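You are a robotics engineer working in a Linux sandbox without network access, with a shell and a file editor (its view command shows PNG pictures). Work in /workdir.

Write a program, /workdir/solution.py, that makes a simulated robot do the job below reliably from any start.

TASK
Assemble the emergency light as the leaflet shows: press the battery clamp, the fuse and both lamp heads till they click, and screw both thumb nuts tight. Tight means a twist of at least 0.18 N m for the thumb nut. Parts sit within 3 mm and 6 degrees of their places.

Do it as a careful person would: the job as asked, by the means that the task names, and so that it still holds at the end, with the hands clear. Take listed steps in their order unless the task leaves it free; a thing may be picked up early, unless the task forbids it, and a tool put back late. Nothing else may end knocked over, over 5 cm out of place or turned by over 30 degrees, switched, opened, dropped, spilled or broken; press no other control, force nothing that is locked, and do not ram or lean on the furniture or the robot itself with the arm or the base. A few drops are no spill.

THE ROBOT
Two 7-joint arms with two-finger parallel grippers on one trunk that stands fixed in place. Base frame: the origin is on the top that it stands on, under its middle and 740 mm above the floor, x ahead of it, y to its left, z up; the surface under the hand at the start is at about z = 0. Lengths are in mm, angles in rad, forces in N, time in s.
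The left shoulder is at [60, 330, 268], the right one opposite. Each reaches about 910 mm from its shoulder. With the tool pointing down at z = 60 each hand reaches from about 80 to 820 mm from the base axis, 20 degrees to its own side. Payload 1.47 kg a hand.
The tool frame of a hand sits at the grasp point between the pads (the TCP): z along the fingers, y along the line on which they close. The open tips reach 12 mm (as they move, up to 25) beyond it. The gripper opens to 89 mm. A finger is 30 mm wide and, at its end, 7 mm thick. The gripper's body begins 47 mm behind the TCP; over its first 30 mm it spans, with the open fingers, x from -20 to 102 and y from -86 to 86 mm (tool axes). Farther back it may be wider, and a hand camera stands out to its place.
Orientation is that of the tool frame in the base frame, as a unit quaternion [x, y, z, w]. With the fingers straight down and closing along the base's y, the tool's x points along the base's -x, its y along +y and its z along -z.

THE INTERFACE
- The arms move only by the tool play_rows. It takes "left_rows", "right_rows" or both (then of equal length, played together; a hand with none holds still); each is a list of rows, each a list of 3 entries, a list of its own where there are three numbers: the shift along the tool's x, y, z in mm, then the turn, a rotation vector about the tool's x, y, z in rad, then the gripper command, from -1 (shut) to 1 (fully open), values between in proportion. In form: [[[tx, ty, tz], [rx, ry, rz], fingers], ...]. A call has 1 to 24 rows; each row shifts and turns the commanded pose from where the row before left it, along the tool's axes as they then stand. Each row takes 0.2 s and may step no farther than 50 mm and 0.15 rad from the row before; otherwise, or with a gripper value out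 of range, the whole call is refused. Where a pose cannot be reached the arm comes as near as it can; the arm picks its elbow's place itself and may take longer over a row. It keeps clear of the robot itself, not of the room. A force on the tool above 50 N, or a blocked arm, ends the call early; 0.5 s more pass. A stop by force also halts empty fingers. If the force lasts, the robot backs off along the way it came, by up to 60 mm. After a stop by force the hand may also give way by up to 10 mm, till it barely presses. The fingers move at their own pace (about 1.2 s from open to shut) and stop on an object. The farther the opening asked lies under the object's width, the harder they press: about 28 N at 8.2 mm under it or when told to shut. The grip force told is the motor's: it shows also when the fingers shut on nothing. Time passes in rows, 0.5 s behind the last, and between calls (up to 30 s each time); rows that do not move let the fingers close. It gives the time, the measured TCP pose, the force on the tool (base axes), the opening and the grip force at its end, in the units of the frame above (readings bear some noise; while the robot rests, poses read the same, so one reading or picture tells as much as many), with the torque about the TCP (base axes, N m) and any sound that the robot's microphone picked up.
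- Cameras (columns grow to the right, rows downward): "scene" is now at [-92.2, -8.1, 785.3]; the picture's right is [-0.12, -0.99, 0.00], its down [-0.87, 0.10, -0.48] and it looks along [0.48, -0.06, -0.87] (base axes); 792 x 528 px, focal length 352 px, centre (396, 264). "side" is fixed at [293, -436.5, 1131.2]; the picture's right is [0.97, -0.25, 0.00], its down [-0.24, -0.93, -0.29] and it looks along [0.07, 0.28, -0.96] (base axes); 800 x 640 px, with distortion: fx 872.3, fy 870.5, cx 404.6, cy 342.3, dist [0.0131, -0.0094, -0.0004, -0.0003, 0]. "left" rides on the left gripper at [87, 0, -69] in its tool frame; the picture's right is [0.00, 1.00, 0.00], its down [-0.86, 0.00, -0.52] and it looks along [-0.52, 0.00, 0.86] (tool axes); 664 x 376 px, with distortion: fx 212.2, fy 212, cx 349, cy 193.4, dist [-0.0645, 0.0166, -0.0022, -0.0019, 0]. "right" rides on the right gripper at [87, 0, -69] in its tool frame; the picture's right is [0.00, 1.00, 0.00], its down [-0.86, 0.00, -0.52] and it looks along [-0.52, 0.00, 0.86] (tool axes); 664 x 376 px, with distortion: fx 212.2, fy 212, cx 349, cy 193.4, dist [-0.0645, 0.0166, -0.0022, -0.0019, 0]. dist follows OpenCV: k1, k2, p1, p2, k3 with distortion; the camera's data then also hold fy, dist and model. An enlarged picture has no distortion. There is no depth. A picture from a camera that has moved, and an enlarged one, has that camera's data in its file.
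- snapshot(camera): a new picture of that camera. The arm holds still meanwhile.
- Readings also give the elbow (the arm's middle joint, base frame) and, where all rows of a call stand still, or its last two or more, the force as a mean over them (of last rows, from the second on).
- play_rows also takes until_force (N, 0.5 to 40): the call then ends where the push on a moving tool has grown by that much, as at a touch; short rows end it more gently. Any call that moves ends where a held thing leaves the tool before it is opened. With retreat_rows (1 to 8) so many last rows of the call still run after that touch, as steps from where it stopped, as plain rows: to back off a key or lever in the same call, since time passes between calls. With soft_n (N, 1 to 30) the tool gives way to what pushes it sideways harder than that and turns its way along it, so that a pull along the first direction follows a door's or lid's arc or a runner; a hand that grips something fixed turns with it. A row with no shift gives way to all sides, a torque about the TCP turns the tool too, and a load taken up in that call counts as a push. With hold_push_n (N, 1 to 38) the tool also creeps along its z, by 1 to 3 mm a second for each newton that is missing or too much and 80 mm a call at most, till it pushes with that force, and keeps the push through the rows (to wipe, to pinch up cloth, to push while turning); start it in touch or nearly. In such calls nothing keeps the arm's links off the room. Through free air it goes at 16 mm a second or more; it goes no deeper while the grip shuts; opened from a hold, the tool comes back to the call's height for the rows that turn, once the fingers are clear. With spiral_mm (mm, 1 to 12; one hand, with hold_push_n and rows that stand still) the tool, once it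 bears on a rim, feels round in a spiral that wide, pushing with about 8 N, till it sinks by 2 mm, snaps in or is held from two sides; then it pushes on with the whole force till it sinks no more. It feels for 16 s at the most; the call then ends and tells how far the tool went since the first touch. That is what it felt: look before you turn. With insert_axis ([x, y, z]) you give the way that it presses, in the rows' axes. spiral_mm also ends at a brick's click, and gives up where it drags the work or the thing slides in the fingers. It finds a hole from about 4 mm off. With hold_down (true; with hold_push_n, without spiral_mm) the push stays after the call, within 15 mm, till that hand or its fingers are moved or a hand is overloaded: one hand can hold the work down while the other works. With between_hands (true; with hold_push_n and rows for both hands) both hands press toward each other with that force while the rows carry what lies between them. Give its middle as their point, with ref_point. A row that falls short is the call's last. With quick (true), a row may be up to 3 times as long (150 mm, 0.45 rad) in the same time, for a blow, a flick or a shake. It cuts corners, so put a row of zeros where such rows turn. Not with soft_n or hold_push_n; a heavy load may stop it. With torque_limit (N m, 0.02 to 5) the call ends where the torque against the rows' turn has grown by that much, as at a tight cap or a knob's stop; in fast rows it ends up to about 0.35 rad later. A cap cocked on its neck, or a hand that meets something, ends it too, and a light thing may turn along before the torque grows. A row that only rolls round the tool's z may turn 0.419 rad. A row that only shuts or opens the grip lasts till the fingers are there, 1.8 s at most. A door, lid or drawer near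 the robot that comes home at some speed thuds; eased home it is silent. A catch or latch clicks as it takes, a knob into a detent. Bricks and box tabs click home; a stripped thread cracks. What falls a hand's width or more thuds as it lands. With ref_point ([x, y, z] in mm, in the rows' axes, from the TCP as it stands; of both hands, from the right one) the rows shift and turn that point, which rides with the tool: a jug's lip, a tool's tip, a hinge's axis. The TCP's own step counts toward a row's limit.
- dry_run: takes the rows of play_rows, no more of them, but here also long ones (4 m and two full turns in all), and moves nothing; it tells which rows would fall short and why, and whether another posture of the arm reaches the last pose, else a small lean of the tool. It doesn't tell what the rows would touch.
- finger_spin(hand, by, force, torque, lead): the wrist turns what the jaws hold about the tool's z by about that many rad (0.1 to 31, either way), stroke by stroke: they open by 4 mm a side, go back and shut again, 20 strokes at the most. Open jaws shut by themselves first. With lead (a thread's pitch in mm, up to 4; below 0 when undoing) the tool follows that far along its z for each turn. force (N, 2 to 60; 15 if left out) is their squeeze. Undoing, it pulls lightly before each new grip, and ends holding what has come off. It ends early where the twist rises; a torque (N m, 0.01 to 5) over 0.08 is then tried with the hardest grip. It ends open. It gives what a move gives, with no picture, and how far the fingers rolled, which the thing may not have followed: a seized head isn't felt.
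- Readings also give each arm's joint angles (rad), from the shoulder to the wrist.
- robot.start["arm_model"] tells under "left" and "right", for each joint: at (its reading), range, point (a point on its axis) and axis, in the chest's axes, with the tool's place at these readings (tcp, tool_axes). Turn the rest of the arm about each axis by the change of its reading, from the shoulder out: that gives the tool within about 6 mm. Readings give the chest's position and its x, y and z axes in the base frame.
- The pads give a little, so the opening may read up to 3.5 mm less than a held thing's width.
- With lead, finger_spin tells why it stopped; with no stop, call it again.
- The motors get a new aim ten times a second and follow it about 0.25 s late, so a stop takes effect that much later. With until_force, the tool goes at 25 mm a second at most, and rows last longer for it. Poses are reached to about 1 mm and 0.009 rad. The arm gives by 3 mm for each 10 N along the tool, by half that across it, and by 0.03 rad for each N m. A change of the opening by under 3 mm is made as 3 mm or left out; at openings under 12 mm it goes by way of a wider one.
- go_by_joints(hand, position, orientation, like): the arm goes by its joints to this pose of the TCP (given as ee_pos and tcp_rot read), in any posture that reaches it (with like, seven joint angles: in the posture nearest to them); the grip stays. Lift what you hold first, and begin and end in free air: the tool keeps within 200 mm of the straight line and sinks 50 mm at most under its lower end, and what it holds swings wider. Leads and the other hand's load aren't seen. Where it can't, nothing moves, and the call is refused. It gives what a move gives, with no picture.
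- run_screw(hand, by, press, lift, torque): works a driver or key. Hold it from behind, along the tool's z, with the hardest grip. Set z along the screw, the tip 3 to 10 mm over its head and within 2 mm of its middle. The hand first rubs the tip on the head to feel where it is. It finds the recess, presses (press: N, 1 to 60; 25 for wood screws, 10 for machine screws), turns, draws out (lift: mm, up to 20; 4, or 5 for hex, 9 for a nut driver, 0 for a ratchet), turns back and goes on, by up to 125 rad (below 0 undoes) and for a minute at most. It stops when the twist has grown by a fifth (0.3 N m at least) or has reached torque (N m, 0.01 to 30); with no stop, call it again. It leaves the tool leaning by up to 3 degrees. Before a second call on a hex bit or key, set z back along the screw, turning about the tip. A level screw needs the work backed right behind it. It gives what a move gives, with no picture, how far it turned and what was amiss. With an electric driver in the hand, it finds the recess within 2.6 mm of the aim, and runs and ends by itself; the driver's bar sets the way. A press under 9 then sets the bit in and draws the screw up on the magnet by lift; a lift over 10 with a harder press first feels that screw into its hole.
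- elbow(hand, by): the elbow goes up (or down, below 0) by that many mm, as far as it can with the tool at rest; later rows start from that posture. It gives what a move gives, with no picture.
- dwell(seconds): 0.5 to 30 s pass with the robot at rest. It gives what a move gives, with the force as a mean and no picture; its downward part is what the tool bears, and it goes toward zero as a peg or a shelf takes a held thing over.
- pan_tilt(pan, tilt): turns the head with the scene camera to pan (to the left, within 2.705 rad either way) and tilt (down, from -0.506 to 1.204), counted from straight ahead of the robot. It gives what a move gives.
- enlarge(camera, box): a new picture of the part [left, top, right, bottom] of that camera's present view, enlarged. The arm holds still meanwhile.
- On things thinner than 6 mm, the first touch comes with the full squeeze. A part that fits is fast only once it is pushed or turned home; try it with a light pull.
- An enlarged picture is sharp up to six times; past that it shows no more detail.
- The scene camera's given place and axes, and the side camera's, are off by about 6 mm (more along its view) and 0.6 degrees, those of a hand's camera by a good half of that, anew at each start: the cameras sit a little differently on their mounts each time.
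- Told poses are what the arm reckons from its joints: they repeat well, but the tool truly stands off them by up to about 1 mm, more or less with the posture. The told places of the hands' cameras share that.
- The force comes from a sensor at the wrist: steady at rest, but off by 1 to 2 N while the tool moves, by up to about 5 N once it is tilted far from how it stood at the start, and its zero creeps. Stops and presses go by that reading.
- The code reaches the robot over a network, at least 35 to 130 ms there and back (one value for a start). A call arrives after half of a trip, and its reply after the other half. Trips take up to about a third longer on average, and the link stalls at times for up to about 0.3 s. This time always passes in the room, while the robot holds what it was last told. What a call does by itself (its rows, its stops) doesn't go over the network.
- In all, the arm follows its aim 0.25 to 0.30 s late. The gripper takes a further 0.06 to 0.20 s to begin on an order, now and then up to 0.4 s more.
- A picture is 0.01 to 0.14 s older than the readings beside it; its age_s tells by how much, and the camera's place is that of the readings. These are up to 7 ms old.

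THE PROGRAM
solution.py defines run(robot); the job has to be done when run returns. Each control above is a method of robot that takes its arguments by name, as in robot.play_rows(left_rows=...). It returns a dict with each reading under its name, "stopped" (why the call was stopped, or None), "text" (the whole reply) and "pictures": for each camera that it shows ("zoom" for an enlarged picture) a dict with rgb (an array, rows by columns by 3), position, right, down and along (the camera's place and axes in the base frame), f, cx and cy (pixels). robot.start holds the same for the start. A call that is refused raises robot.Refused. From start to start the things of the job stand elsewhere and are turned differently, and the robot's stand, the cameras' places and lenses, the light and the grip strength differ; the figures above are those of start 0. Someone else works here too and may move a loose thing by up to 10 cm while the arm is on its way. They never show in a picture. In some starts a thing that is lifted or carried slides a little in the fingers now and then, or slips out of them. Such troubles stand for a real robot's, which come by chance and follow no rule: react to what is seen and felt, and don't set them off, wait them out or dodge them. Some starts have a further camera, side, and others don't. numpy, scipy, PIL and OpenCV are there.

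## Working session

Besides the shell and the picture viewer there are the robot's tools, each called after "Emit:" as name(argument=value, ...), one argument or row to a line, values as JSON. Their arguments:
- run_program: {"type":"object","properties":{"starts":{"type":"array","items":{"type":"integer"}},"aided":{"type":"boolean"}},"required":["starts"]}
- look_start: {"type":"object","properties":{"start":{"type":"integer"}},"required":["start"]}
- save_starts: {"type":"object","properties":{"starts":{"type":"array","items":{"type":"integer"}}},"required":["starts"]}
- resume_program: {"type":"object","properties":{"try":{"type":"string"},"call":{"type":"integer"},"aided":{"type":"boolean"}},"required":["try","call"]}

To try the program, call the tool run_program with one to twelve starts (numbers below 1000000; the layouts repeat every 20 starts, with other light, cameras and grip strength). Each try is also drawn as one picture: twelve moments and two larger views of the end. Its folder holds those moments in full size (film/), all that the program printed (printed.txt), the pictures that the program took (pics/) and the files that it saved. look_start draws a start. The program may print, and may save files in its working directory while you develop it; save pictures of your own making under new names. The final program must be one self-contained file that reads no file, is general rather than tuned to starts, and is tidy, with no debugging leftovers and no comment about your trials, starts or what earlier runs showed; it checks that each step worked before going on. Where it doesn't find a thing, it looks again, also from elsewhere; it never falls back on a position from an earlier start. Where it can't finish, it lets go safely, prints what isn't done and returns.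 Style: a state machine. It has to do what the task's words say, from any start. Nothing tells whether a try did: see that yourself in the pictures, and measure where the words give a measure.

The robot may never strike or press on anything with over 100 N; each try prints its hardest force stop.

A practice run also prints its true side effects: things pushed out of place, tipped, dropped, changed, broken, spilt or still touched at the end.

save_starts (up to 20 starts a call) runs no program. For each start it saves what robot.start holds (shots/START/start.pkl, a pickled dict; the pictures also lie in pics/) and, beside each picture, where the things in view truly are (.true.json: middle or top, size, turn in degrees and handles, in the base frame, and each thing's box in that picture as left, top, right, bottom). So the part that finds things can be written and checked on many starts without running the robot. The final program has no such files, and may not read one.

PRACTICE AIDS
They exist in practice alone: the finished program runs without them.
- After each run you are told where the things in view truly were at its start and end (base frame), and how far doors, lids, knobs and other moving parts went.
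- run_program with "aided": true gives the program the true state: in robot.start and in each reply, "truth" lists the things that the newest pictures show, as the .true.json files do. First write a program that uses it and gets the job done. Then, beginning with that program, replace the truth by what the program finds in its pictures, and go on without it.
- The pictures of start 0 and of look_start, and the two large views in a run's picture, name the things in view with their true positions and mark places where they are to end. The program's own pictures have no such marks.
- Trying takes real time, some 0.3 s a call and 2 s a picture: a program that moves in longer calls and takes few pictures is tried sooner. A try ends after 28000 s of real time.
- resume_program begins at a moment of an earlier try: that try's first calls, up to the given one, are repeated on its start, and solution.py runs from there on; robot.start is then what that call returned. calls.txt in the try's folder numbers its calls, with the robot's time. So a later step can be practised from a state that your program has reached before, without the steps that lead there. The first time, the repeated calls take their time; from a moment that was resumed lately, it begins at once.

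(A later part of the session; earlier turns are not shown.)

```bash
cd /workdir && cat src/p40_job.py
```

```text
# ---------------------------------------------------------------- the job

FREE = 150.0            # an empty hand moves about at this height or more
HIGH = 330.0            # a hand that looks for things stays this high, over the leaflet
NUT_TORQUE, NUT_PITCH = 0.27, 1.0
FINGER_PRESS = 44.0
TROUBLES_A_STEP = 16
NUDGES = ((0, 0), (0, 0), (0, 0.9), (0, -0.9), (1.0, 0), (-1.0, 0))
RIGHT_SIDE, STRAIGHT_AHEAD = (360, -295), (420, 0)
LOOKOUT = ((200, -440), (540, 480))     # corners of the space from which a hand looks for things
TILE = 200


def step(thing, seat, way, push, fastening=None):
    """seat: where the part ends in the housing's frame; way: how far above that it first meets the others;
    push: how hard it may be pushed in while it is held."""
    return SimpleNamespace(thing=thing, seat=np.array(seat, float), way=way, push=push, fastening=fastening)


LEAFLET = (
    step(BATTERY, (-40, 0, 6), 16, 12),
    step(CLAMP, (-40, 0, 21.6), 29, 34, "click"),
    step(BOARD, (41, 0, 12), 8, 9),
    step(FUSE, (41, -16, 17.7), 7, 36, "click"),
    step(PLUNGER, (0, 0, 18), 12, 4),
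    step(COVER, (0, 0, 24), 18, 12),
    step(NUT, (-STUD_X, 0, 59), 15, 5, "screw"),
    step(NUT, (STUD_X, 0, 59), 15, 5, "screw"),
    step(LAMP, (-SOCKET_X, 0, 24.7), 15.5, 34, "click"),
    step(LAMP, (SOCKET_X, 0, 24.7), 15.5, 34, "click"),
)


def outline(thing, T):
    return corners(T, min(thing.box[0], 200), thing.box[1], 0, thing.top)


class Job:
    """The state machine. Each state is a method that gives the next state."""

    def __init__(self, robot):
        self.robot, latest = robot, dict(robot.start)
        self.hands = {side: Hand(robot, side, latest) for side in ("right", "left")}
        self.hand = self.hands["right"]
        self.todo, self.placed, self.assembly = list(LEAFLET), Shape(), HOUSING.shape
        self.housing, self.housing_sure = None, False
        self.part = self.plan = self.held = None
        self.lost_at = RIGHT_SIDE
        self.begin_step()

    def run(self):
        state = self.find_housing
        while state and self.troubles <= TROUBLES_A_STEP:
            try:
                state = state()
            except (Trouble, self.robot.Refused) as trouble:
                print("Trouble in %s: %s" % (state.__name__, trouble))
                self.troubles += 1
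                state = self.back_off
        self.finish()

    # -------- what is known

    def begin_step(self):
        self.troubles = self.misfits = self.presses = self.looks = 0
        self.fastened, self.seat_turn, self.rest_height = False, 0.0, 0.0
        self.clues, self.tiles = [], None

    @property
    def step(self):
        return self.todo[0]

    @property
    def thing(self):
        return self.step.thing

    @property
    def seat(self):
        return flat(*apply(self.housing, self.step.seat), yaw_of(self.housing) + self.seat_turn)

    @property
    def goal(self):
        """The tool's pose with the held part in its seat."""
        return self.seat @ inv(self.held)

    def planner(self):
        return Planner(self.hands.values(), self.thing, self.seat, self.assembly, self.housing)

    def adopt(self, plan):
        self.plan, self.part = plan, plan.part
        if plan.seats:
            self.seat_turn = yaw_of(plan.target) - yaw_of(self.housing)
        return self.use(plan.hand)

    def holding(self):
        return self.held is not None and abs(self.plan.hand.gap - self.plan.width) < 3.5

    def check_hold(self):
        if not self.holding():
            raise Trouble("the %s is not in the fingers" % self.thing.name)

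    def in_seat(self):
        """Whether the part stands in its seat or on its way in, so that it only needs to be pushed."""
        off, thing = inv(self.seat) @ self.part, self.thing
        deep = off[2, 3] < 2 or thing is NUT
        return (np.linalg.norm(off[:2, 3]) < (3.0 if deep else 1.5) and (deep or self.presses < 2)
                and (not thing.turns or abs(wrap(yaw_of(off), 2 * math.pi / thing.turns)) < 0.1))

    def lose(self, place):
        """The part lies somehow, most likely near this place: plan the search for it."""
        self.lost_at = x, y = tuple(place[:2])
        x0, x1, y0, y1 = ROOM
        steps = TILE * np.arange(-5, 6)
        tiles = [(u, v, side) for u, v, side in lattice(x + steps, y + steps, (0, 1))
                 if x0 - 40 < u < x1 and y0 < v < y1]
        self.tiles = sorted(tiles, key=lambda tile: math.hypot(tile[0] - x, tile[1] - y) + 1.2 * TILE * tile[2])
        self.clues = [self.lost_at]

    def floors(self, x, y, slack):
        """The heights on which a part near this place may lie."""
        along, across, _ = np.abs(apply(inv(self.housing), (x, y, 0)))
        return (2, 30, 58) if along < 160 + slack and across < 50 + slack else (2,)

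    # -------- moves

    def park(self, hand):
        if np.linalg.norm(hand.aim[:3, 3] - PARKS[hand.side][:3, 3]) > 5:
            hand.rise(FREE)
            hand.travel(PARKS[hand.side])

    def use(self, hand):
        for other in self.hands.values():
            if other is not hand:
                self.park(other)
        self.hand = hand
        return hand

    def grasp(self):
        hand, grip = self.hand, self.plan.grip
        hand.set_gap(0)
        missed = (inv(hand.pose) @ self.part @ grip)[:3, 3]
        self.held, self.fastened, self.misfits = pose(missed * (1, 0, 1)) @ inv(grip), False, 0
        self.check_hold()

    def release(self):
        self.hand.set_gap(max(12.5, self.plan.width + 8))
        self.held = None

    def lift(self):
        hand = self.use(self.plan.hand)
        hand.rise(hand.aim[2, 3] + CLEAR - lowest(self.thing, hand.aim @ self.held))
        self.check_hold()
        return hand

    def put_down(self, target):
        hand, tool = self.lift(), target @ inv(self.held)
        hand.travel(raised(tool, CLEAR - lowest(self.thing, target)))
        self.check_hold()
        if not hand.play(hand.line(raised(tool, 20), 5.0), until_force=4):
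            hand.play(hand.line(raised(tool, -2), 2.0), until_force=2)
        self.release()
        hand.rise(FREE)

    def push_in(self, goal):
        """Push the held part down into its seat and let go. Gives the next state."""
        hand, fastening = self.hand, self.step.fastening
        clicks, near = hand.clicks, 9.0 if fastening else 3.0
        short = hand.press(goal, 5.0 if fastening == "click" else 2.5, self.step.push, near)
        self.fastened = fastening is None or (fastening == "click" and hand.clicks > clicks)
        self.check_hold()
        if short > near and hand.clicks == clicks:
            raise Trouble("the %s stops %.1f mm short" % (self.thing.name, short))
        self.release()
        self.rest_height = max(0.0, short)
        return self.check if self.fastened else self.screw if fastening == "screw" else self.press_home

    # -------- looks

    def look(self, points, margin=0.0):
        view = self.hand.look(points, margin)
        if self.held is not None and self.hand is self.plan.hand:
            view.blockers.append((self.thing.whole, view.tool @ self.held))
        return view

    def scene_view(self):
        for hand in self.hands.values():
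            self.park(hand)
        return View(self.robot.snapshot(camera="scene")["pictures"]["scene"])

    def survey(self, x, y, span, first=0, oblique=False):
        """Views of a square on the table from high above, each from another side."""
        hand = self.hands["left" if y > 60 else "right"]
        aside, lean = (-60, 0.0) if oblique else (90, 0.3)
        for yaw in np.roll((-math.pi / 2, math.pi / 2, 0, math.pi), -int(first)):
            place = np.clip((x + aside * math.cos(yaw), y + aside * math.sin(yaw)), *LOOKOUT)
            T = pointing_down(*place, HIGH, yaw, lean)
            if hand.arm.solve(T) is not None:
                self.use(hand).rise(FREE)
                hand.travel(T)
                yield self.look(corners(flat(x, y, 0), span, span, 0, 30))

    def wide_view(self, place):
        """A wide view of a place, each time from another side, and the part of the table that it shows."""
        x, y = place
        return next(self.survey(x, y, 360, self.looks % 3)), (x - 200, x + 200, y - 190, y + 190)

    def sight_part(self, slack, shape=None):
        """A close look at the part where it is believed to be, to within `slack` mm. Tells if it is there."""
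        thing, T, shape = self.thing, self.part, shape or self.thing.shape
        view = self.look(outline(thing, T), slack + 7)
        view.blockers.append((self.assembly, self.housing))
        turn = min(0.25, 3 * slack / thing.size) if thing.turns or tilt_of(T) else 0
        top = pose(apply(T, (0, 0, thing.top)))
        found = fit([view], shape, T, top, (1, 1, 0.5, 0.01, 0.01, turn / 5))
        if slack > 2 or found.share < 0.6:
            found = locate(view, shape, T, top, (slack, slack, 0, 0, 0, turn),
                           (20, 20, 0.5, 0.01, 0.01, 2 * turn), max(thing.box))
        moved = inv(top) @ found.T @ inv(T) @ top
        self.part = top @ flat(*moved[:2, 3], 0, yaw_of(moved)) @ inv(top) @ T
        return found.share > 0.55 and colour_at(view, thing, found.T) > 0.4

    def confirm_part(self, slack, shape=None):
        if not self.sight_part(slack, shape):
            raise Trouble("the %s is not where it was seen" % self.thing.name)

    def sight_held(self, view):
        """Measure how the part sits in the fingers. Most likely it is as it was, or has slid downward."""
        thing, T = self.thing, view.tool @ self.held
        view.blockers = view.blockers[:1] + [(self.assembly, self.housing)]
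        pads = flat(*apply(view.tool, (0, 0, tip_reach(self.plan.width) - 8)), heading(view.tool))
        found, *slid = (fit([view], thing.whole, raised(T, -drop), pads, (0.5, 0.5, 1.0, 0.01, 0.02, 0.01))
                        for drop in np.arange(0, 15, 0.7))
        slid = max(slid, key=lambda f: f.share)
        found = slid if slid.share > found.share + 0.1 else found
        if found.share < 0.55:
            turned = locate(view, thing.whole, raised(T, -3), pads, (5, 0, 11, 0, min(0.3, 30 / thing.size), 0),
                            (3, 0.5, 10, 0.01, 0.3, 0.01), max(thing.box))
            if turned.share > found.share + 0.15 and colour_at(view, thing, turned.T) > 0.7:
                found = turned
        if found.share > 0.45:
            self.held = inv(view.tool) @ found.T
        view.blockers[1] = (thing.whole, view.tool @ self.held)

    def sight_housing(self, view):
        """Measure the housing anew, exactly around the present seat."""
        T, frame = flat(*self.housing[:2, 3], 0, yaw_of(self.housing)), self.seat
        for slack in (4, 40):
            found = locate(view, self.assembly, T, frame, (slack, slack, 0, 0, 0, slack / 300),
                           (slack, slack, 0.4, 0.002, 0.002, slack / 200), 200)
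            if found.share > 0.6:
                view.blockers.append((self.placed, found.T))
                self.housing = fit([view], HOUSING.shape, found.T, frame, (0.7, 0.7, 0.2, 0.001, 0.001, 0.002)).T
                view.blockers.pop()
                return
        self.housing_sure = False
        raise Trouble("the housing is not where it was seen")

    # -------- states

    def resume(self):
        if not self.housing_sure:
            return self.find_housing
        if any(hand.correction is None for hand in self.hands.values()):
            return self.calibrate_camera
        if not self.todo:
            return None
        if self.holding():
            return self.carry if self.plan.seats and self.misfits < len(NUDGES) else self.set_aside
        return self.find if self.tiles is None else self.search

    def find_housing(self):
        view, region = self.wide_view(STRAIGHT_AHEAD) if self.looks % 2 else (self.scene_view(), ROOM)
        self.looks += 1
        score, T = spot(view, HOUSING, self.assembly, [pose()], region, 2, 1)[0]
        if score < 0.4:
            raise Trouble("the housing does not show")
        if self.placed.rows and abs(wrap(yaw_of(T) - yaw_of(self.housing))) > math.pi / 2:
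            T = T @ flat(0, 0, 0, math.pi)
        self.housing, self.housing_sure = T, True
        return self.resume

    def calibrate_camera(self):
        """Look at the empty housing from all round, which tells where the hand's camera truly sits."""
        hand = self.use(self.hands["left" if self.hands["left"].correction is None else "right"])
        sense = 1 if hand.side == "right" else -1
        along = wrap(yaw_of(self.housing) + math.pi / 2, math.pi)
        H, views, poses = self.housing, [], []
        self.housing_sure = False
        for turns, shift, z in ((1, 0, 150), (2, 0, 150), (3, 0, 150), (3, 60, 130), (3, -70, 180)):
            spot_on = flat(*H[:2, 3], 0, along) @ pose((0, sense * shift, 20))
            T = pointing_down(*spot_on[:2, 3], z, along + sense * turns * math.pi / 2)
            (hand.move if views else hand.travel)(T)
            view = hand.look(spot_on[:3, 3], 75)
            spans = (18, 18, 13, 0, 0, 0.02) if views else (45, 45, 13, 0, 0, 0.08)
            found = locate(view, HOUSING.shape, H, spot_on, spans, (20, 20, 10, 0.02, 0.02, 0.1), 200)
            if found.share < 0.5:
                raise Trouble("the housing is not where it was seen")
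            H = H if views else flat(*found.T[:2, 3], 0, yaw_of(found.T))
            views.append(view)
            poses.append(found.T)
        correction, H, share = calibrate(views, poses)
        if share < 0.85:
            raise Trouble("the views of the housing do not agree")
        hand.correction, self.housing, self.housing_sure = correction, H, True
        self.begin_step()
        return self.resume

    def find(self):
        """Look for the part standing as it was laid out; after a few looks, search for it anywhere."""
        thing, large = self.thing, self.thing.size > 100
        if self.looks >= 3:
            self.lose(self.lost_at)
            return self.search
        view, region = (self.scene_view(), ROOM) if large else self.wide_view(RIGHT_SIDE)
        self.looks += 1
        guesses = spot(view, thing, thing.shape, [pose((0, 0, thing.floor))], region, 2 if large else 1, 4)
        alike = sum(left.thing is thing for left in self.todo)
        if guesses[alike - 1][0] > guesses[0][0] - 0.15:
            guesses[:alike] = sorted(guesses[:alike], key=lambda g: np.linalg.norm((g[1] - self.seat)[:2, 3]))
        for score, self.part in guesses:
            if score > 0.42 and (large or self.sight_part(5)):
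                return self.pick
        return self.find

    def pick(self):
        """Take an upright part with the usual grip."""
        thing, plan = self.thing, self.planner().usual(self.part)
        if not self.in_seat() and fouls(plan.part @ plan.grip, plan.width + 13, self.assembly, self.housing):
            return self.salvage
        hand = self.adopt(plan)
        hand.rise(FREE)
        hand.travel(raised(self.part @ plan.grip, CLEAR - self.part[2, 3]))
        hand.set_gap(plan.width + 13)
        self.confirm_part(35 if thing.size > 100 else 8)
        hand.move(raised(self.part @ plan.grip, CLEAR - self.part[2, 3]))
        hand.creep(raised(self.part @ plan.grip, thing.depth + 10))
        self.confirm_part(2)
        hand.move(raised(self.part @ plan.grip, thing.depth + 6), 3.0)
        hand.creep(self.part @ plan.grip)
        self.grasp()
        if self.in_seat():
            return self.push_in(raised(hand.aim, self.seat[2, 3] - self.part[2, 3]))
        self.presses = 0
        return self.carry

    def carry(self):
        thing, hand = self.thing, self.lift()
        aside = pose()
        if thing is COVER:
            aside = pose(-130 * np.sign(self.housing[0, 1]) * self.housing[:3, 1])
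        hand.travel(aside @ raised(self.goal, CLEAR - self.seat[2, 3]))
        self.check_hold()
        self.sight_held(self.look(outline(thing, hand.pose @ self.held), 14))
        self.sight_housing(self.look(corners(self.seat, 220 if thing is COVER else 130, 100, -10, 10)))
        hand.move(raised(self.goal, CLEAR - self.seat[2, 3]))
        return self.insert

    def insert(self):
        thing, hand, way = self.thing, self.hand, self.step.way
        hand.creep(raised(self.goal, way + 10))
        self.check_hold()
        view = self.look(np.r_[outline(thing, hand.pose @ self.held), outline(thing, self.seat)], 22)
        self.sight_held(view)
        if thing is not COVER:
            self.sight_housing(view)
        goal = pose(self.housing[:3, :2] @ NUDGES[self.misfits]) @ self.goal
        hand.creep(raised(goal, way + 5))
        return self.push_in(goal)

    def press_home(self):
        """Press on the part's top with shut fingers."""
        thing, hand = self.thing, self.hand
        self.presses += 1
        spot_on = thing.grips[0].T[:3, 3] * (1, 1, 0) + (40 if thing is COVER else 0, 0, thing.top + tip_reach(0))
        home = pointing_down(*apply(self.seat, spot_on), heading(hand.aim))
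        hand.rise(home[2, 3] + self.rest_height + 12)
        hand.set_gap(0)
        hand.move(raised(home, self.rest_height + 8), 6.0)
        clicks, clicking = hand.clicks, self.step.fastening == "click"
        short = hand.press(home, 1.5, FINGER_PRESS if clicking else 2 * self.step.push, 12)
        self.fastened = self.fastened or hand.clicks > clicks or short < 0
        hand.rise(home[2, 3] + 14)
        hand.set_gap(thing.grips[0].width + 30)
        return self.check

    def screw(self):
        hand, height = self.hand, self.rest_height
        x, y, z = (self.seat @ grip_on(NUT))[:3, 3]
        for _ in range(7):
            hand.move(pointing_down(x, y, z + max(1.0, height), heading(hand.aim)), 4.0)
            stopped = hand.call("finger_spin", hand=hand.side, by=31, force=15, torque=NUT_TORQUE, lead=NUT_PITCH)
            hand.aim, hand.fingers = hand.pose, 2 * hand.gap / OPEN_GAP - 1
            height = min(height, hand.aim[2, 3] - z)
            if stopped and "twist" in stopped:
                self.fastened = True
                break
        return self.check

    def check(self):
        """Look at the part from two heights and see that it sits in its place."""
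        thing, hand = self.thing, self.hand
        self.lose(self.seat[:3, 3])
        low = self.seat[2, 3] + thing.top + tip_reach(hand.gap) + 10
        hand.rise(low)
        views = [self.look(outline(thing, self.seat), 12)]
        hand.rise(low + 65)
        if tilt_of(hand.aim) < math.pi - 0.1:
            hand.move(pointing_down(*self.seat[:2, 3], low + 65, heading(hand.aim)))
        views.append(self.look(outline(thing, self.seat), 45))
        views[1].blockers.append((thing.shape, self.seat))
        self.sight_housing(views[1])
        views[1].blockers.pop()
        for view in views:
            view.blockers.append((self.assembly, self.housing))
        seat, turn = self.seat, 0.1 if thing.turns else 0
        starts = [seat] + search(views[1], thing.shape, seat, seat, (5, 5, 4, 0, 0, 0), thing.size)
        found = max((fit(views, thing.shape, seat, seat, (4, 4, 4, 0.04, 0.04, turn), start, reaches)
                     for start in starts for reaches in ((4, 3), (12, 8, 5, 3))), key=lambda f: f.share)
        if found.share < 0.5:
            raise Trouble("the %s does not show in its seat" % thing.name)
        off = inv(seat) @ found.T
        middle = apply(off, thing.middle) - thing.middle
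        aside, self.rest_height = np.linalg.norm(middle[:2]), max(0.0, middle[2])
        if aside < 2.3 and -3.0 < middle[2] < 2.0 and np.linalg.norm(rotvec(off)) < 0.08 and self.fastened:
            return self.next_step
        if aside < 2.3 and middle[2] > 1.0 and self.presses < 2 and thing not in (NUT, PLUNGER):
            return self.press_home
        raise Trouble("the %s is not home" % thing.name)

    def next_step(self):
        print("The %s is in place." % self.thing.name)
        self.placed.include(self.thing.shape, self.step.seat)
        self.assembly = Shape().include(HOUSING.shape).include(self.placed, weight=0.5)
        self.todo.pop(0)
        self.begin_step()
        return self.resume

    def back_off(self):
        """After a trouble: get clear, with the part if it is still held."""
        hand = self.hand
        if self.holding():
            self.misfits += 1
        else:
            fell, self.held = self.held, None
            if hand.aim[2, 3] < FREE and hand.fingers < 0 and hand.gap > 3:
                hand.set_gap(hand.gap + 8)
            if fell is not None:
                self.lose((hand.pose @ fell)[:3, 3])
                self.park(hand)
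            hand.rise(FREE)
        return self.resume

    def search(self):
        """Look over the table tile by tile for places where the part may lie."""
        thing = self.thing
        if self.clues:
            return self.inspect
        if not self.tiles:
            return None
        x, y, side = self.tiles.pop(0)
        slack = 0.55 * TILE
        for view in itertools.islice(self.survey(x, y, 2 * slack + max(thing.box), side), 1):
            for score, T in spot_tumbled(view, thing, (x, y), slack, self.floors(x, y, slack), 2):
                place = apply(T, thing.middle)[:2]
                if score > 0.3 and len(self.clues) < 3 and all(math.dist(place, clue) > 25 for clue in self.clues):
                    self.clues.append(place)
        return self.search

    def inspect(self):
        """Look at a place from three sides to learn whether and how the part lies there."""
        thing, (x, y) = self.thing, self.clues.pop(0)
        views, guesses, sure = [], [], 0.0
        for view in itertools.islice(self.survey(x, y, max(thing.box) + 70, oblique=True), 3):
            view.blockers.append((self.assembly, self.housing))
            views.append(view)
            guesses += spot_tumbled(view, thing, (x, y), 30, self.floors(x, y, 30), 1 if thing.turns else 2)
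            sure, self.part = recognise(views, thing, guesses)
            if sure < 0.4:
                break
        if len(views) < 2 or sure < 0.55:
            return self.search
        self.lose(apply(self.part, thing.middle))
        if tilt_of(self.part) > 0.08:
            return self.salvage
        self.part = flat(*(apply(self.part, thing.middle) - thing.middle), yaw_of(self.part))
        return self.pick

    def salvage(self):
        """Take a part that lies awry, with whatever grip serves to set it upright."""
        thing = self.thing
        known = [apply(self.part, thing.whole.points), corners(self.housing, *COVER.box[:2], 0, STUD_TOP)]
        plan = self.planner().salvage(self.part, BareTable(self.scene_view(), known), self.troubles)
        hand, tool = self.adopt(plan), plan.part @ plan.grip
        x, y, z = apply(self.part, thing.middle)
        hand.travel(pointing_down(x, y, max(FREE, z + 90), heading(tool), np.clip(lean_of(tool), 0, STEEP[1])))
        hand.set_gap(plan.width + 8)
        self.confirm_part(4, thing.whole)
        tool = self.part @ plan.grip
        hand.travel(raised(tool, CLEAR - lowest(thing, self.part)))
        hand.creep(raised(tool, 4))
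        if hand.play(hand.line(raised(tool, -0.6), 1.5), until_force=2):
            hand.move(raised(hand.aim, 0.6))
        self.grasp()
        self.presses = 0
        return self.resume

    def set_aside(self):
        """Put the part down to take it anew: nearer to upright than it was, or back where it came from."""
        target = self.part if self.plan.seats else self.plan.target
        self.troubles += 1
        self.put_down(target)
        self.lose(apply(target, self.thing.middle))
        return self.search

    def finish(self):
        """Put a held part back where it came from, get the hands clear and tell how far the job got."""
        try:
            if self.holding():
                self.put_down(self.part)
            for hand in self.hands.values():
                self.park(hand)
        except (Trouble, self.robot.Refused) as trouble:
            print("Trouble in finish: %s" % trouble)
        for left in self.todo:
            print("Not done:", left.thing.name)
        if not self.todo:
            print("The emergency light is assembled.")


def run(robot):
    Job(robot).run()
```

```bash
cd /workdir && cat src/p35_plan.py && cat src/p25_fit.py
```

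```text
# ---------------------------------------------------------------- grips

CLEAR = 105.0           # a carried part's lowest point stays this high, over everything on the table
PARKS = {"right": pointing_down(300, -440, 300, -math.pi / 2), "left": pointing_down(300, 440, 300, math.pi)}
LEANS = (0.0, 0.3, 0.45, 0.6)
STEEP = (-0.15, 0.5)    # leans at which only the fingers come near the things round a part
SLANT = (-0.6, 1.22)    # leans that are possible over bare table
SEATING = (-0.45, 0.65)  # leans at which a part can be pushed in
LEDGE = (-40, -10, 53)  # the end of the battery clamp, from which a fuse can be taken with a nearly level tool


def grip_on(thing, flip=0.0, lean=0.0):
    """The usual grip: the tool's pose in the thing's frame. With a lean, the tips go no deeper for it."""
    lift, pair = 14 * math.sin(lean), thing.grips[0]
    tips = flat(*pair.T[:2, 3], thing.top - thing.depth + lift, flip) @ pointing_down(-0.7 * lift, 0, 0, 0, lean)
    return tips @ pose((0, 0, -tip_reach(pair.width)))


def fouls(tool, gap, shape, T, grow=1.5):
    """Whether a gripper that comes straight down to this pose would meet a shape at T."""
    hull, between = gripper_hull(gap), inv(T) @ tool
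    return (shape.hides(apply(between, hull.points), apply(inv(T), tool[:3, 3] + SKY), grow).any()
            or hull.hides(apply(inv(between), shape.points), apply(inv(tool), tool[:3, 3] - SKY), grow).any())


def spins(thing, T):
    """The poses in which a thing at T looks the same; a round one lying down has its y level."""
    if thing.turns:
        return [T @ flat(0, 0, 0, k * math.pi) for k in range(thing.turns)]
    if math.sin(tilt_of(T)) > 0.3:
        return [T @ flat(0, 0, 0, math.atan2(T[2, 1], T[2, 0]) + k * math.pi) for k in range(2)]
    return [T @ flat(0, 0, 0, k * math.pi / 2) for k in range(4)]


class Planner:
    """Chooses the hand and the grip for a part. A plan tells the hand, the part's pose, the grip (the tool's
    pose in the part's frame), its width, and the target: the pose that the part is to be brought to."""

    def __init__(self, hands, thing, seat, assembly, housing):
        self.hands, self.thing, self.assembly, self.housing = list(hands), thing, assembly, housing
        self.seats = spins(thing, seat)
        self.table = self.bench = self.variant = None

    @staticmethod
    def reaches(hand, tool, T):
        """Whether the hand reaches a pose, and the pose above it at which a part from T is clear."""
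        other = PARKS["left" if hand.side == "right" else "right"]
        return (hand.arm.reach(tool) < 725 and np.linalg.norm(tool[:2, 3] - other[:2, 3]) > 220
                and all(hand.arm.solve(raised(tool, up), 1) is not None for up in (0, CLEAR - T[2, 3])))

    def easiest(self, hand, poses, grip):
        """The cost of holding the part at the easiest of some poses, and that pose."""

        def cost(T):
            tool = T @ grip
            return (0.3 * abs(wrap(heading(tool) + 2.0)) + max(0.0, hand.arm.reach(tool) - 600) / 50
                    + 5 * fouls(tool, self.thing.grips[0].width, self.assembly, self.housing))

        return next(((cost(T), T) for T in sorted(poses, key=cost) if self.reaches(hand, T @ grip, T)),
                    (math.inf, None))

    def usual(self, part):
        """The plan with the usual grip that has both an upright part and its seat best within reach."""
        thing = self.thing
        for lean in LEANS:
            plans = []
            for hand, flip in itertools.product(self.hands, (0.0, math.pi) if thing.turns == 1 else (0.0,)):
                grip = grip_on(thing, flip, lean)
                pick, T = self.easiest(hand, spins(thing, part), grip)
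                place, seat = self.easiest(hand, self.seats if thing.turns else self.seats[::2], grip)
                plans.append(SimpleNamespace(cost=pick + place + 0.5 * (hand.side == "left"), hand=hand, part=T,
                                             grip=grip, width=thing.grips[0].width, target=seat, seats=True))
            plan = min(plans, key=lambda plan: plan.cost)
            if plan.cost < math.inf:
                return plan
        raise Trouble("no hand reaches both the %s and its seat" % thing.name)

    def salvage(self, part, table, variant):
        """The first of the moves that set a fallen part upright: at once, by way of its side, or after it
        was laid on the bare table where a leaning tool has room. Another `variant` prefers another grip."""
        self.table, self.variant = table, variant
        self.bench = table.widest(apply(self.housing, self.assembly.points))
        if self.thing is FUSE:
            self.bench = apply(self.housing, LEDGE * np.array([1, np.sign(self.housing[0, 1]), 1]))
        moved = self.transfers(part, self.on_bench(spins(self.thing, part)[0][2, :3]))
        plan = self.advance(part) or next((plan for plan in moved if self.advance(plan.target)), None)
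        if plan is None:
            raise Trouble("no grip suits the %s as it lies" % self.thing.name)
        return plan

    def advance(self, part):
        """A plan that sets the part upright, or else on its side such that the next move can."""
        ends = self.seats if self.thing in (FUSE, PLUNGER, LAMP, COVER) else self.on_bench((0, 0, 1))
        sides = self.on_bench((0, -1, -0.15) if self.thing is BOARD else (1, 0, 0))
        halfway = (plan for plan in self.transfers(part, sides) if any(self.transfers(plan.target, ends)))
        return next(itertools.chain(self.transfers(part, ends), halfway), None)

    def on_bench(self, up):
        """Poses on the bare table with this direction of the part upward, turned all ways."""
        R = Rotation.align_vectors([(0, 0, 1)], [up])[0].as_matrix()
        yaws = yaw_of(self.housing) + np.arange(12) * math.pi / 6
        return [resting(self.thing, rot((0, 0, yaw)) @ R, self.bench) for yaw in yaws]

    def transfers(self, part, targets):
        """Plans that bring the part in one move to targets that all have the same side up: one a target."""
        done = set()
        for _, T, pair, grip in sorted(self.closings(part, targets), key=lambda way: way[0]):
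            grips = [G for G in self.pad_places(pair, grip, (T, targets[0])) if self.has_room(T, G, pair.width)]
            for hand in (hand for hand in self.hands if grips and self.reaches(hand, T @ grips[0], T)):
                for k, target in enumerate(targets):
                    G = next((G for G in grips if k not in done and self.has_room(target, G, pair.width)), None)
                    if G is not None and self.reaches(hand, target @ G, target):
                        done.add(k)
                        yield SimpleNamespace(hand=hand, part=T, grip=G, width=pair.width, target=target,
                                              seats=targets is self.seats)

    def closings(self, part, targets):
        """Ways (cost, pose of the part, faces, grip) to close on a part so that the tool leans within
        bounds, both where the part lies and at the targets."""
        (low, high), care = (SEATING, 12.0) if targets is self.seats else (SLANT, 0.5)
        for T, pair, flip in itertools.product(spins(self.thing, part), self.thing.grips, (0.0, math.pi)):
            now, then = (end @ pair.T @ pointing_down(0, 0, 0, flip) for end in (T, targets[0]))
            change = wrap(lean_of(then) - lean_of(now))
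            least, most = max(SLANT[0], low - change), min(SLANT[1] + 0.23 * (T[2, 3] > 45), high - change)
            if abs(now[2, 1]) < 0.55 and abs(then[2, 1]) < 0.2 and least < most:
                margin = min(0.06, (most - least) / 2)
                for lean in np.unique(np.clip(np.arange(-0.6, 1.5, 0.15), least + margin, most - margin).round(3)):
                    grip = pair.T @ pointing_down(0, 0, 0, flip, lean - lean_of(now))
                    handy = math.cos(heading(T @ grip) + 2.0 + 2.4 * self.variant)
                    yield lean ** 2 + care * (lean + change) ** 2 + 2 * now[2, 1] ** 2 - handy / 8, T, pair, grip

    def pad_places(self, pair, grip, ends):
        """Shifts of the grip, best first, with which the pads cover much of the faces and clear the floor."""
        tip, shifts = tip_reach(pair.width), lattice(np.arange(-22, 23), (0,), np.arange(-40, 10, 0.7))
        P = apply(inv(grip) @ pair.T, pair.points) - shifts[:, None]
        covered = (np.abs(P[..., 0]) < 14.5) & (P[..., 2] < tip) & (P[..., 2] > tip - 26)
        good = covered.mean(1) > min(0.3, 120 / pair.area)
        for T in ends:
            tool, floor = T @ grip, lowest(self.thing, T)
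            low = apply(tool, gripper_hull(pair.width).points)[:, 2].min() + shifts @ tool[2, :3]
            good &= low > (max(0.0, floor) + 1.2 if floor < 10 else 8)
        merit = np.mean(covered * (1 - np.abs(P[..., 0]) / 30), 1) - 0.005 * np.abs(shifts[:, 2] + tip - 11)
        chosen = []
        for k in np.flatnonzero(good)[np.argsort(-merit[good])]:
            if all(math.hypot(*(shifts[k] - other) * (0.35, 0, 1)) > 1 + 0.1 * len(chosen) for other in chosen):
                chosen.append(shifts[k])
        return [grip @ pose(shift) for shift in chosen]

    def has_room(self, T, grip, width):
        tool, gap = T @ grip, width + 8
        hull = apply(tool, gripper_hull(gap).points)
        return ((STEEP[0] < lean_of(tool) < STEEP[1] or self.table.under(hull[hull[:, 2] < 68]))
                and not fouls(tool, gap, self.assembly, self.housing, 0.5)
                and not fouls(tool, gap, self.thing.whole, T, 0.0))


def colour_match(rgb, colour):
    """Likeness (0 to 1) of pixels to a named colour, lenient to brightness and colour cast."""
    hsv = cv2.cvtColor(np.asarray(rgb, np.float32) / 255, cv2.COLOR_RGB2HSV)
    hue, sat, val = hsv[..., 0], hsv[..., 1], hsv[..., 2]

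    def ramp(x, zero, one):
        return np.clip((x - zero) / (one - zero), 0, 1)

    if colour == "black":
        return ramp(sat, 0.5, 0.3) * ramp(val, 0.65, 0.45)
    if colour == "grey":
        return ramp(sat, 0.4, 0.25)
    if colour == "white":
        return ramp(sat, 0.4, 0.25) * ramp(val, 0.25, 0.45)
    if colour == "cream":
        return np.maximum(colour_match(rgb, "white"), colour_match(rgb, "yellow"))
    middle, spread, pale = {"orange": (22, 14, 0.5), "red": (358, 16, 0.4), "yellow": (52, 18, 0.3),
                            "green": (135, 45, 0.22), "blue": (222, 20, 0.55)}[colour]
    return ramp(np.abs(wrap(hue - middle, 360)), 1.6 * spread, 0.8 * spread) * ramp(sat, pale - 0.18, pale)


def colour_at(view, thing, T):
    """How well the thing's core has its colour at pose T (1 where none of it shows)."""
    P = apply(T, thing.core)
    uv = view.project(P)
    k = view.inside(uv) & ~view.blocked(P)
    if not k.any():
        return 1.0
    u, v = np.round(uv[k]).astype(int).T
    return float(colour_match(view.smooth(1.5)[v, u][None], thing.colour).mean())


def top_view(shape, rest):
    """Points, level normals and weights of the edges that show from above, the shape lying at `rest`."""
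    eye = apply(inv(rest), SKY)
    P, tangent, weight = shape.edges(eye)
    tangent = tangent @ rest[:3, :3].T
    k = np.flatnonzero((weight > 0) & ~shape.hides(P, eye, -0.35) & (np.abs(tangent[:, 2]) < 0.7))
    k = k[np.unique(np.linspace(0, len(k) - 1, 90).astype(int))]
    return apply(rest, P[k]), unit(tangent[k, :2])[:, ::-1] * (1, -1), weight[k] / weight[k].sum()


def spot(view, thing, shape, rests, region, cell, count):
    """Guesses (score, pose), best first, for a thing that lies in a region at one of the poses `rests`,
    up to a level shift and turn: `count` for each of them. The picture is sampled every `cell` mm."""
    x0, x1, y0, y1 = region
    pad, nx, ny = int(0.75 * max(thing.box) / cell) + 12, int((x1 - x0) / cell), int((y1 - y0) / cell)
    X, Y = np.meshgrid(x0 + cell * np.arange(-pad, nx + pad), y0 + cell * np.arange(-pad, ny + pad))
    image = view.smooth(max(0.6, round(0.4 * cell * view.scale(((x0 + x1) / 2, (y0 + y1) / 2, 0)), 1)))

    @functools.lru_cache(None)
    def plan(z):
        """The edges and the thing's colour as they would lie on the level z."""
        uv = view.project(np.dstack([X, Y, np.full_like(X, z)])).astype(np.float32)
        level = cv2.remap(image, uv[..., 0], uv[..., 1], cv2.INTER_LINEAR)
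        seen = cv2.erode(view.inside(uv).astype(np.uint8), np.ones((7, 7), np.uint8))
        field = edge_field(cv2.GaussianBlur(level, (0, 0), 0.9), 0.9) * seen[..., None]
        return [*cv2.split(cv2.GaussianBlur(field, (0, 0), 0.7)), colour_match(level, thing.colour)]

    def window(p, layer):
        i, j = pad + round(p[1] / cell), pad + round(p[0] / cell)
        return plan(2 * round(p[2] / 2))[layer][i:i + ny, j:j + nx]

    guesses = []
    for rest in rests:
        P, normal, weight = top_view(shape, rest)
        period = 2 * math.pi if 0.1 < tilt_of(rest) < 3.0 else 2 * math.pi / thing.turns if thing.turns else 1e-3
        best, best_yaw = np.full((ny, nx), -1, np.float32), np.zeros((ny, nx), np.float32)
        for yaw in np.arange(0, period, min(0.2, 4 * cell / max(thing.box))):
            R = rot((0, 0, yaw))
            edge = np.zeros((ny, nx), np.float32)
            for p, want in zip((P @ R.T).tolist(), (doubled(normal @ R[:2, :2].T) * weight[:, None]).tolist()):
                edge = cv2.scaleAdd(window(p, 0), want[0], cv2.scaleAdd(window(p, 1), want[1], edge))
            core = (apply(rest, thing.core) @ R.T).tolist()
            score = edge * (0.25 + 0.75 * sum(window(p, 2) for p in core) / len(core))
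            best_yaw[score > best] = yaw
            best = np.maximum(best, score)
        for _ in range(count):
            i, j = np.unravel_index(best.argmax(), best.shape)
            guesses.append((float(best[i, j]), flat(x0 + cell * j, y0 + cell * i, 0, best_yaw[i, j]) @ rest))
            cv2.circle(best, (int(j), int(i)), int(min(30, max(10, thing.size / 3)) / cell), -1, -1)
    return sorted(guesses, key=lambda guess: -guess[0])


def fit(views, shape, T, frame, loose, start=None, reaches=(6, 4, 3)):
    """Fit a pose to the edges. It may differ from T by about `loose` (shift, turn) along and about
    the axes of `frame`. Gives the pose and the share of the shape's edges that were found,
    counting the poorer of the picture's two directions."""
    loose, local = np.maximum(np.array(loose, float), 1e-6), inv(frame) @ T
    x = np.zeros(6)
    if start is not None:
        D = inv(frame) @ start @ inv(local)
        x = np.r_[D[:3, 3], rotvec(D)]

    def at(x):
        return frame @ twist(x) @ local

    for reach in reaches:
        seen = []
        for view in views:
            e = view.edges(shape, at(x))
            offset, strength = view.find_edges(e.uv, e.normal, reach)
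            k = strength > 1.8
            seen.append((view, e.P[k], e.uv[k] + offset[k, None] * e.normal[k], e.normal[k],
                         e.weight[k] * np.minimum(1, strength[k] / 6)))

        def misses(x):
            return np.concatenate([np.sum((v.project(apply(at(x), P)) - uv) * n, 1) for v, P, uv, n, _ in seen])

        weight = np.concatenate([s[4] for s in seen])
        r = misses(x)
        J = np.stack([(misses(x + d * np.eye(6)[i]) - r) / d for i, d in enumerate([0.01] * 3 + [1e-4] * 3)], 1)
        step = np.zeros(6)
        for width in (reach / 2, reach / 3, 1.0, 1.0, 1.0):
            w = weight / (1 + ((r + J @ step) / width) ** 2) ** 2 / 8
            step = -np.linalg.solve(J.T @ (J * w[:, None]) + np.diag(loose ** -2), J.T @ (w * r) + x / loose ** 2)
        x = x + step
    found, total, count = np.zeros(2), np.zeros(2), 0
    for view in views:
        e = view.edges(shape, at(x))
        slack = 0.8 + 0.25 * view.scale(frame[:3, 3])
        offset, strength = view.find_edges(e.uv, e.normal, max(4.0, 1.6 * slack))
        near = np.clip(1.6 - np.abs(offset) / slack, 0, 1)
        weight = e.weight[:, None] * e.normal ** 2
        found += (near * np.clip((strength - 1.5) / 2, 0, 1)) @ weight
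        total, count = total + weight.sum(0), count + len(offset)
    overall = found.sum() / max(total.sum(), 1e-9)
    return SimpleNamespace(T=at(x), share=float(np.min((found + 2 * overall) / (total + 2))), count=count)


def search(view, shape, T, frame, spans, size, keep=3):
    """Poses near T (within `spans` along and about the axes of `frame`) that suit the picture best."""
    local, scale = inv(frame) @ T, view.scale(frame[:3, 3])
    lever = np.array([1, 1, 1] + [size / 2] * 3)
    spans = np.array(spans, float) * lever
    step = 2.0 / scale
    while np.prod(2 * np.ceil(spans / step) + 1) > 9000:
        step *= 1.15
    poses = [frame]
    while True:
        sigma = min((1.5, 2.5, 4.0, 6.0, 9.0, 14.0), key=lambda s: abs(s - 0.55 * step * scale))
        moves, scored = grid(spans / lever, step / lever), []
        for F in poses:
            scores = agreement(view, shape, F @ local, inv(local) @ moves @ local, sigma)
            scored += [(scores[i], F @ moves[i]) for i in np.argsort(-scores)[:40]]
        poses = []
        for _, F in sorted(scored, key=lambda s: -s[0]):
            apart = (np.abs(np.r_[D[:3, 3], rotvec(D)] * lever).max() for D in (inv(G) @ F for G in poses))
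            if len(poses) < keep and all(a > 1.5 * step for a in apart):
                poses.append(F)
        if step * scale < 3.0:
            return [F @ local for F in poses]
        spans, step = np.where(spans > 0, step, 0), step / 2


def locate(view, shape, T, frame, spans, loose, size):
    """Search around T, then fit; gives the best result."""
    return max((fit([view], shape, T, frame, loose, start) for start in search(view, shape, T, frame, spans, size)),
               key=lambda f: f.share)


def tumbled(thing, floors):
    """Poses of a thing over the origin, on floors at these heights, with every way up that it may land."""
    tilts = np.linspace(0, math.pi, 11) if thing.size < 100 else (0.0, 0.15)
    for floor, tilt in itertools.product(floors, tilts):
        spins = max(1, round(20 * math.sin(tilt) / thing.turns)) if thing.turns else 1
        for k in range(spins):
            R = rot((tilt, 0, 0)) @ rot((0, 0, 2 * math.pi * k / spins / max(1, thing.turns)))
            yield resting(thing, R, (0, 0, floor))


def spot_tumbled(view, thing, place, slack, floors):
    """Guesses (score, pose) for a thing that lies anyhow within `slack` mm of a place."""
    x, y = place
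    return spot(view, thing, thing.whole, tumbled(thing, floors), (x - slack, x + slack, y - slack, y + slack),
                min(4.0, max(thing.box) / 22), 2)


def recognise(views, thing, place, floors):
    """The pose of a thing that lies anyhow near a place, from several views, and how sure that is (0 to 1)."""
    shape, middle, pool = thing.whole, pose(thing.middle), []

    def best_move(T, moves, sigma):
        scores = sum(agreement(view, shape, T, moves, sigma, 120) for view in views)
        return scores.max(), T @ moves[scores.argmax()]

    def leading(count):
        return [T for _, T in sorted(pool, key=lambda entry: -entry[0])[:count]]

    def refined(T):
        found = fit(views, shape, T, pose(apply(T, thing.middle)), (8, 8, 15, 0.3, 0.3, 0.3), reaches=(8, 6, 4, 3))
        colour = np.mean([colour_at(view, thing, found.T) for view in views])
        shown = 1 - np.mean([view.blocked(apply(found.T, shape.points), -1.0) for view in views])
        found.sure = found.share * min(1.0, 0.4 + colour) * min(1.0, 1.7 * shown, found.count / 60)
        found.sure *= lowest(thing, found.T) > -4
        return found

    def evidence(found):
        return (found.sure - 0.3) * math.sqrt(found.count)

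    for view in views:
        for _, T in spot_tumbled(view, thing, place, 30, floors)[:80]:
            ray = T[:3, :3].T @ unit(view.eye - apply(T, thing.middle))
            pool.append(best_move(T, np.array([pose(ray * rise) for rise in np.arange(-20, 30, 1.5)]), 4.0))
    jolts = np.random.default_rng(0).normal(size=(300, 6)) * np.repeat((max(thing.box) / 30, 0.09), 3)
    for count, scale, sigma in ((50, 1.0, 4.0), (25, 0.6, 2.5), (12, 0.35, 2.5)):
        moves = np.array([np.eye(4)] + [middle @ twist(scale * jolt) @ inv(middle) for jolt in jolts])
        pool = [best_move(T, moves, sigma) for T in leading(count)]
    found = max(map(refined, leading(6)), key=evidence)
    flips = [found.T @ middle @ pose(R=rot(math.pi * axis)) @ inv(middle) for axis in np.eye(3)]
    return max([found, *map(refined, flips)], key=evidence)


class BareTable:
    """Where a view shows nothing but the table top, leaving aside things (as points) that are known."""

    CELL = 4.0

    def __init__(self, view, known):
        self.places = lattice(np.arange(0, 720, self.CELL), np.arange(-600, 600, self.CELL), (0,))
        self.places = self.places.reshape(round(720 / self.CELL), -1, 3)
        uv = view.project(self.places).astype(np.float32)
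        rgb = cv2.remap(view.smooth(1.0), uv[..., 0], uv[..., 1], cv2.INTER_LINEAR) + 1
        tint = rgb / rgb.sum(2, keepdims=True)
        self.ahead = (np.abs(self.places[..., 0] - 280) < 35) & (np.abs(self.places[..., 1]) < 110)
        self.bare = np.linalg.norm(tint - np.median(tint[self.ahead], 0), axis=2) < 0.06
        for points in known:
            shadow = points + (points - view.eye) * (points[:, 2] / (view.eye[2] - points[:, 2]))[:, None]
            mask = np.zeros(self.bare.shape, np.uint8)
            cv2.fillConvexPoly(mask, cv2.convexHull(np.stack(self.cells(shadow)[::-1], 1).astype(np.int32)), 1)
            self.bare |= cv2.dilate(mask, np.ones((9, 9), np.uint8)) > 0
        self.bare = cv2.medianBlur(self.bare.astype(np.uint8), 3)

    def cells(self, points):
        index = np.round((points[:, :2] - self.places[0, 0, :2]) / self.CELL).astype(int)
        return tuple(np.clip(index, 0, np.array(self.places.shape[:2]) - 1).T)

    def under(self, points):
        return bool(self.bare[self.cells(points)].all())

    def widest(self, avoid):
        """The place straight ahead of the robot that is farthest from all things and from the points."""
        bare = self.bare.copy()
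        bare[self.cells(avoid)] = 0
        room = cv2.distanceTransform(bare, cv2.DIST_L2, 5)
        return self.places[self.ahead][room[self.ahead].argmax()]


def calibrate(views, poses):
    """Where a hand's camera truly sits, from views of the housing (seen at `poses`) from all round.
    Gives the correction to the camera's told pose, the housing's pose and the share of edges that fit."""
    loose = np.array([6, 6, 6, 0.02, 0.02, 0.02, 10, 10, 0.5, 0.002, 0.002, 0.05])
    T0, x = flat(*poses[0][:2, 3], 0, yaw_of(poses[0])), np.zeros(12)
    for reach in (3, 5, 3):
        seen = []
        for view, T in zip(views, poses):
            e = view.edges(HOUSING.shape, T)
            offset, strength = view.find_edges(e.uv, e.normal, reach)
            k = strength > 2.5
            seen.append((view, e.P[k], e.uv[k] + offset[k, None] * e.normal[k], e.normal[k], np.sqrt(e.weight[k])))

        def misses(x):
            return np.concatenate([
                w * np.sum((v.pixels(apply(inv(v.told @ twist(x[:6])) @ T0 @ twist(x[6:]), P)) - uv) * n, 1)
                for v, P, uv, n, w in seen])

        for width in (10.0, 1.0):
            x = least_squares(lambda x: np.r_[misses(x) / 4, x / loose], x, x_scale=loose,
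                              loss="soft_l1", f_scale=width / 4).x
        poses = [T0 @ twist(x[6:])] * len(views)
        for view in views:
            view.T = view.told @ twist(x[:6])
    return twist(x[:6]), poses[0], float(np.mean(np.abs(misses(x)) < 1.5))
```

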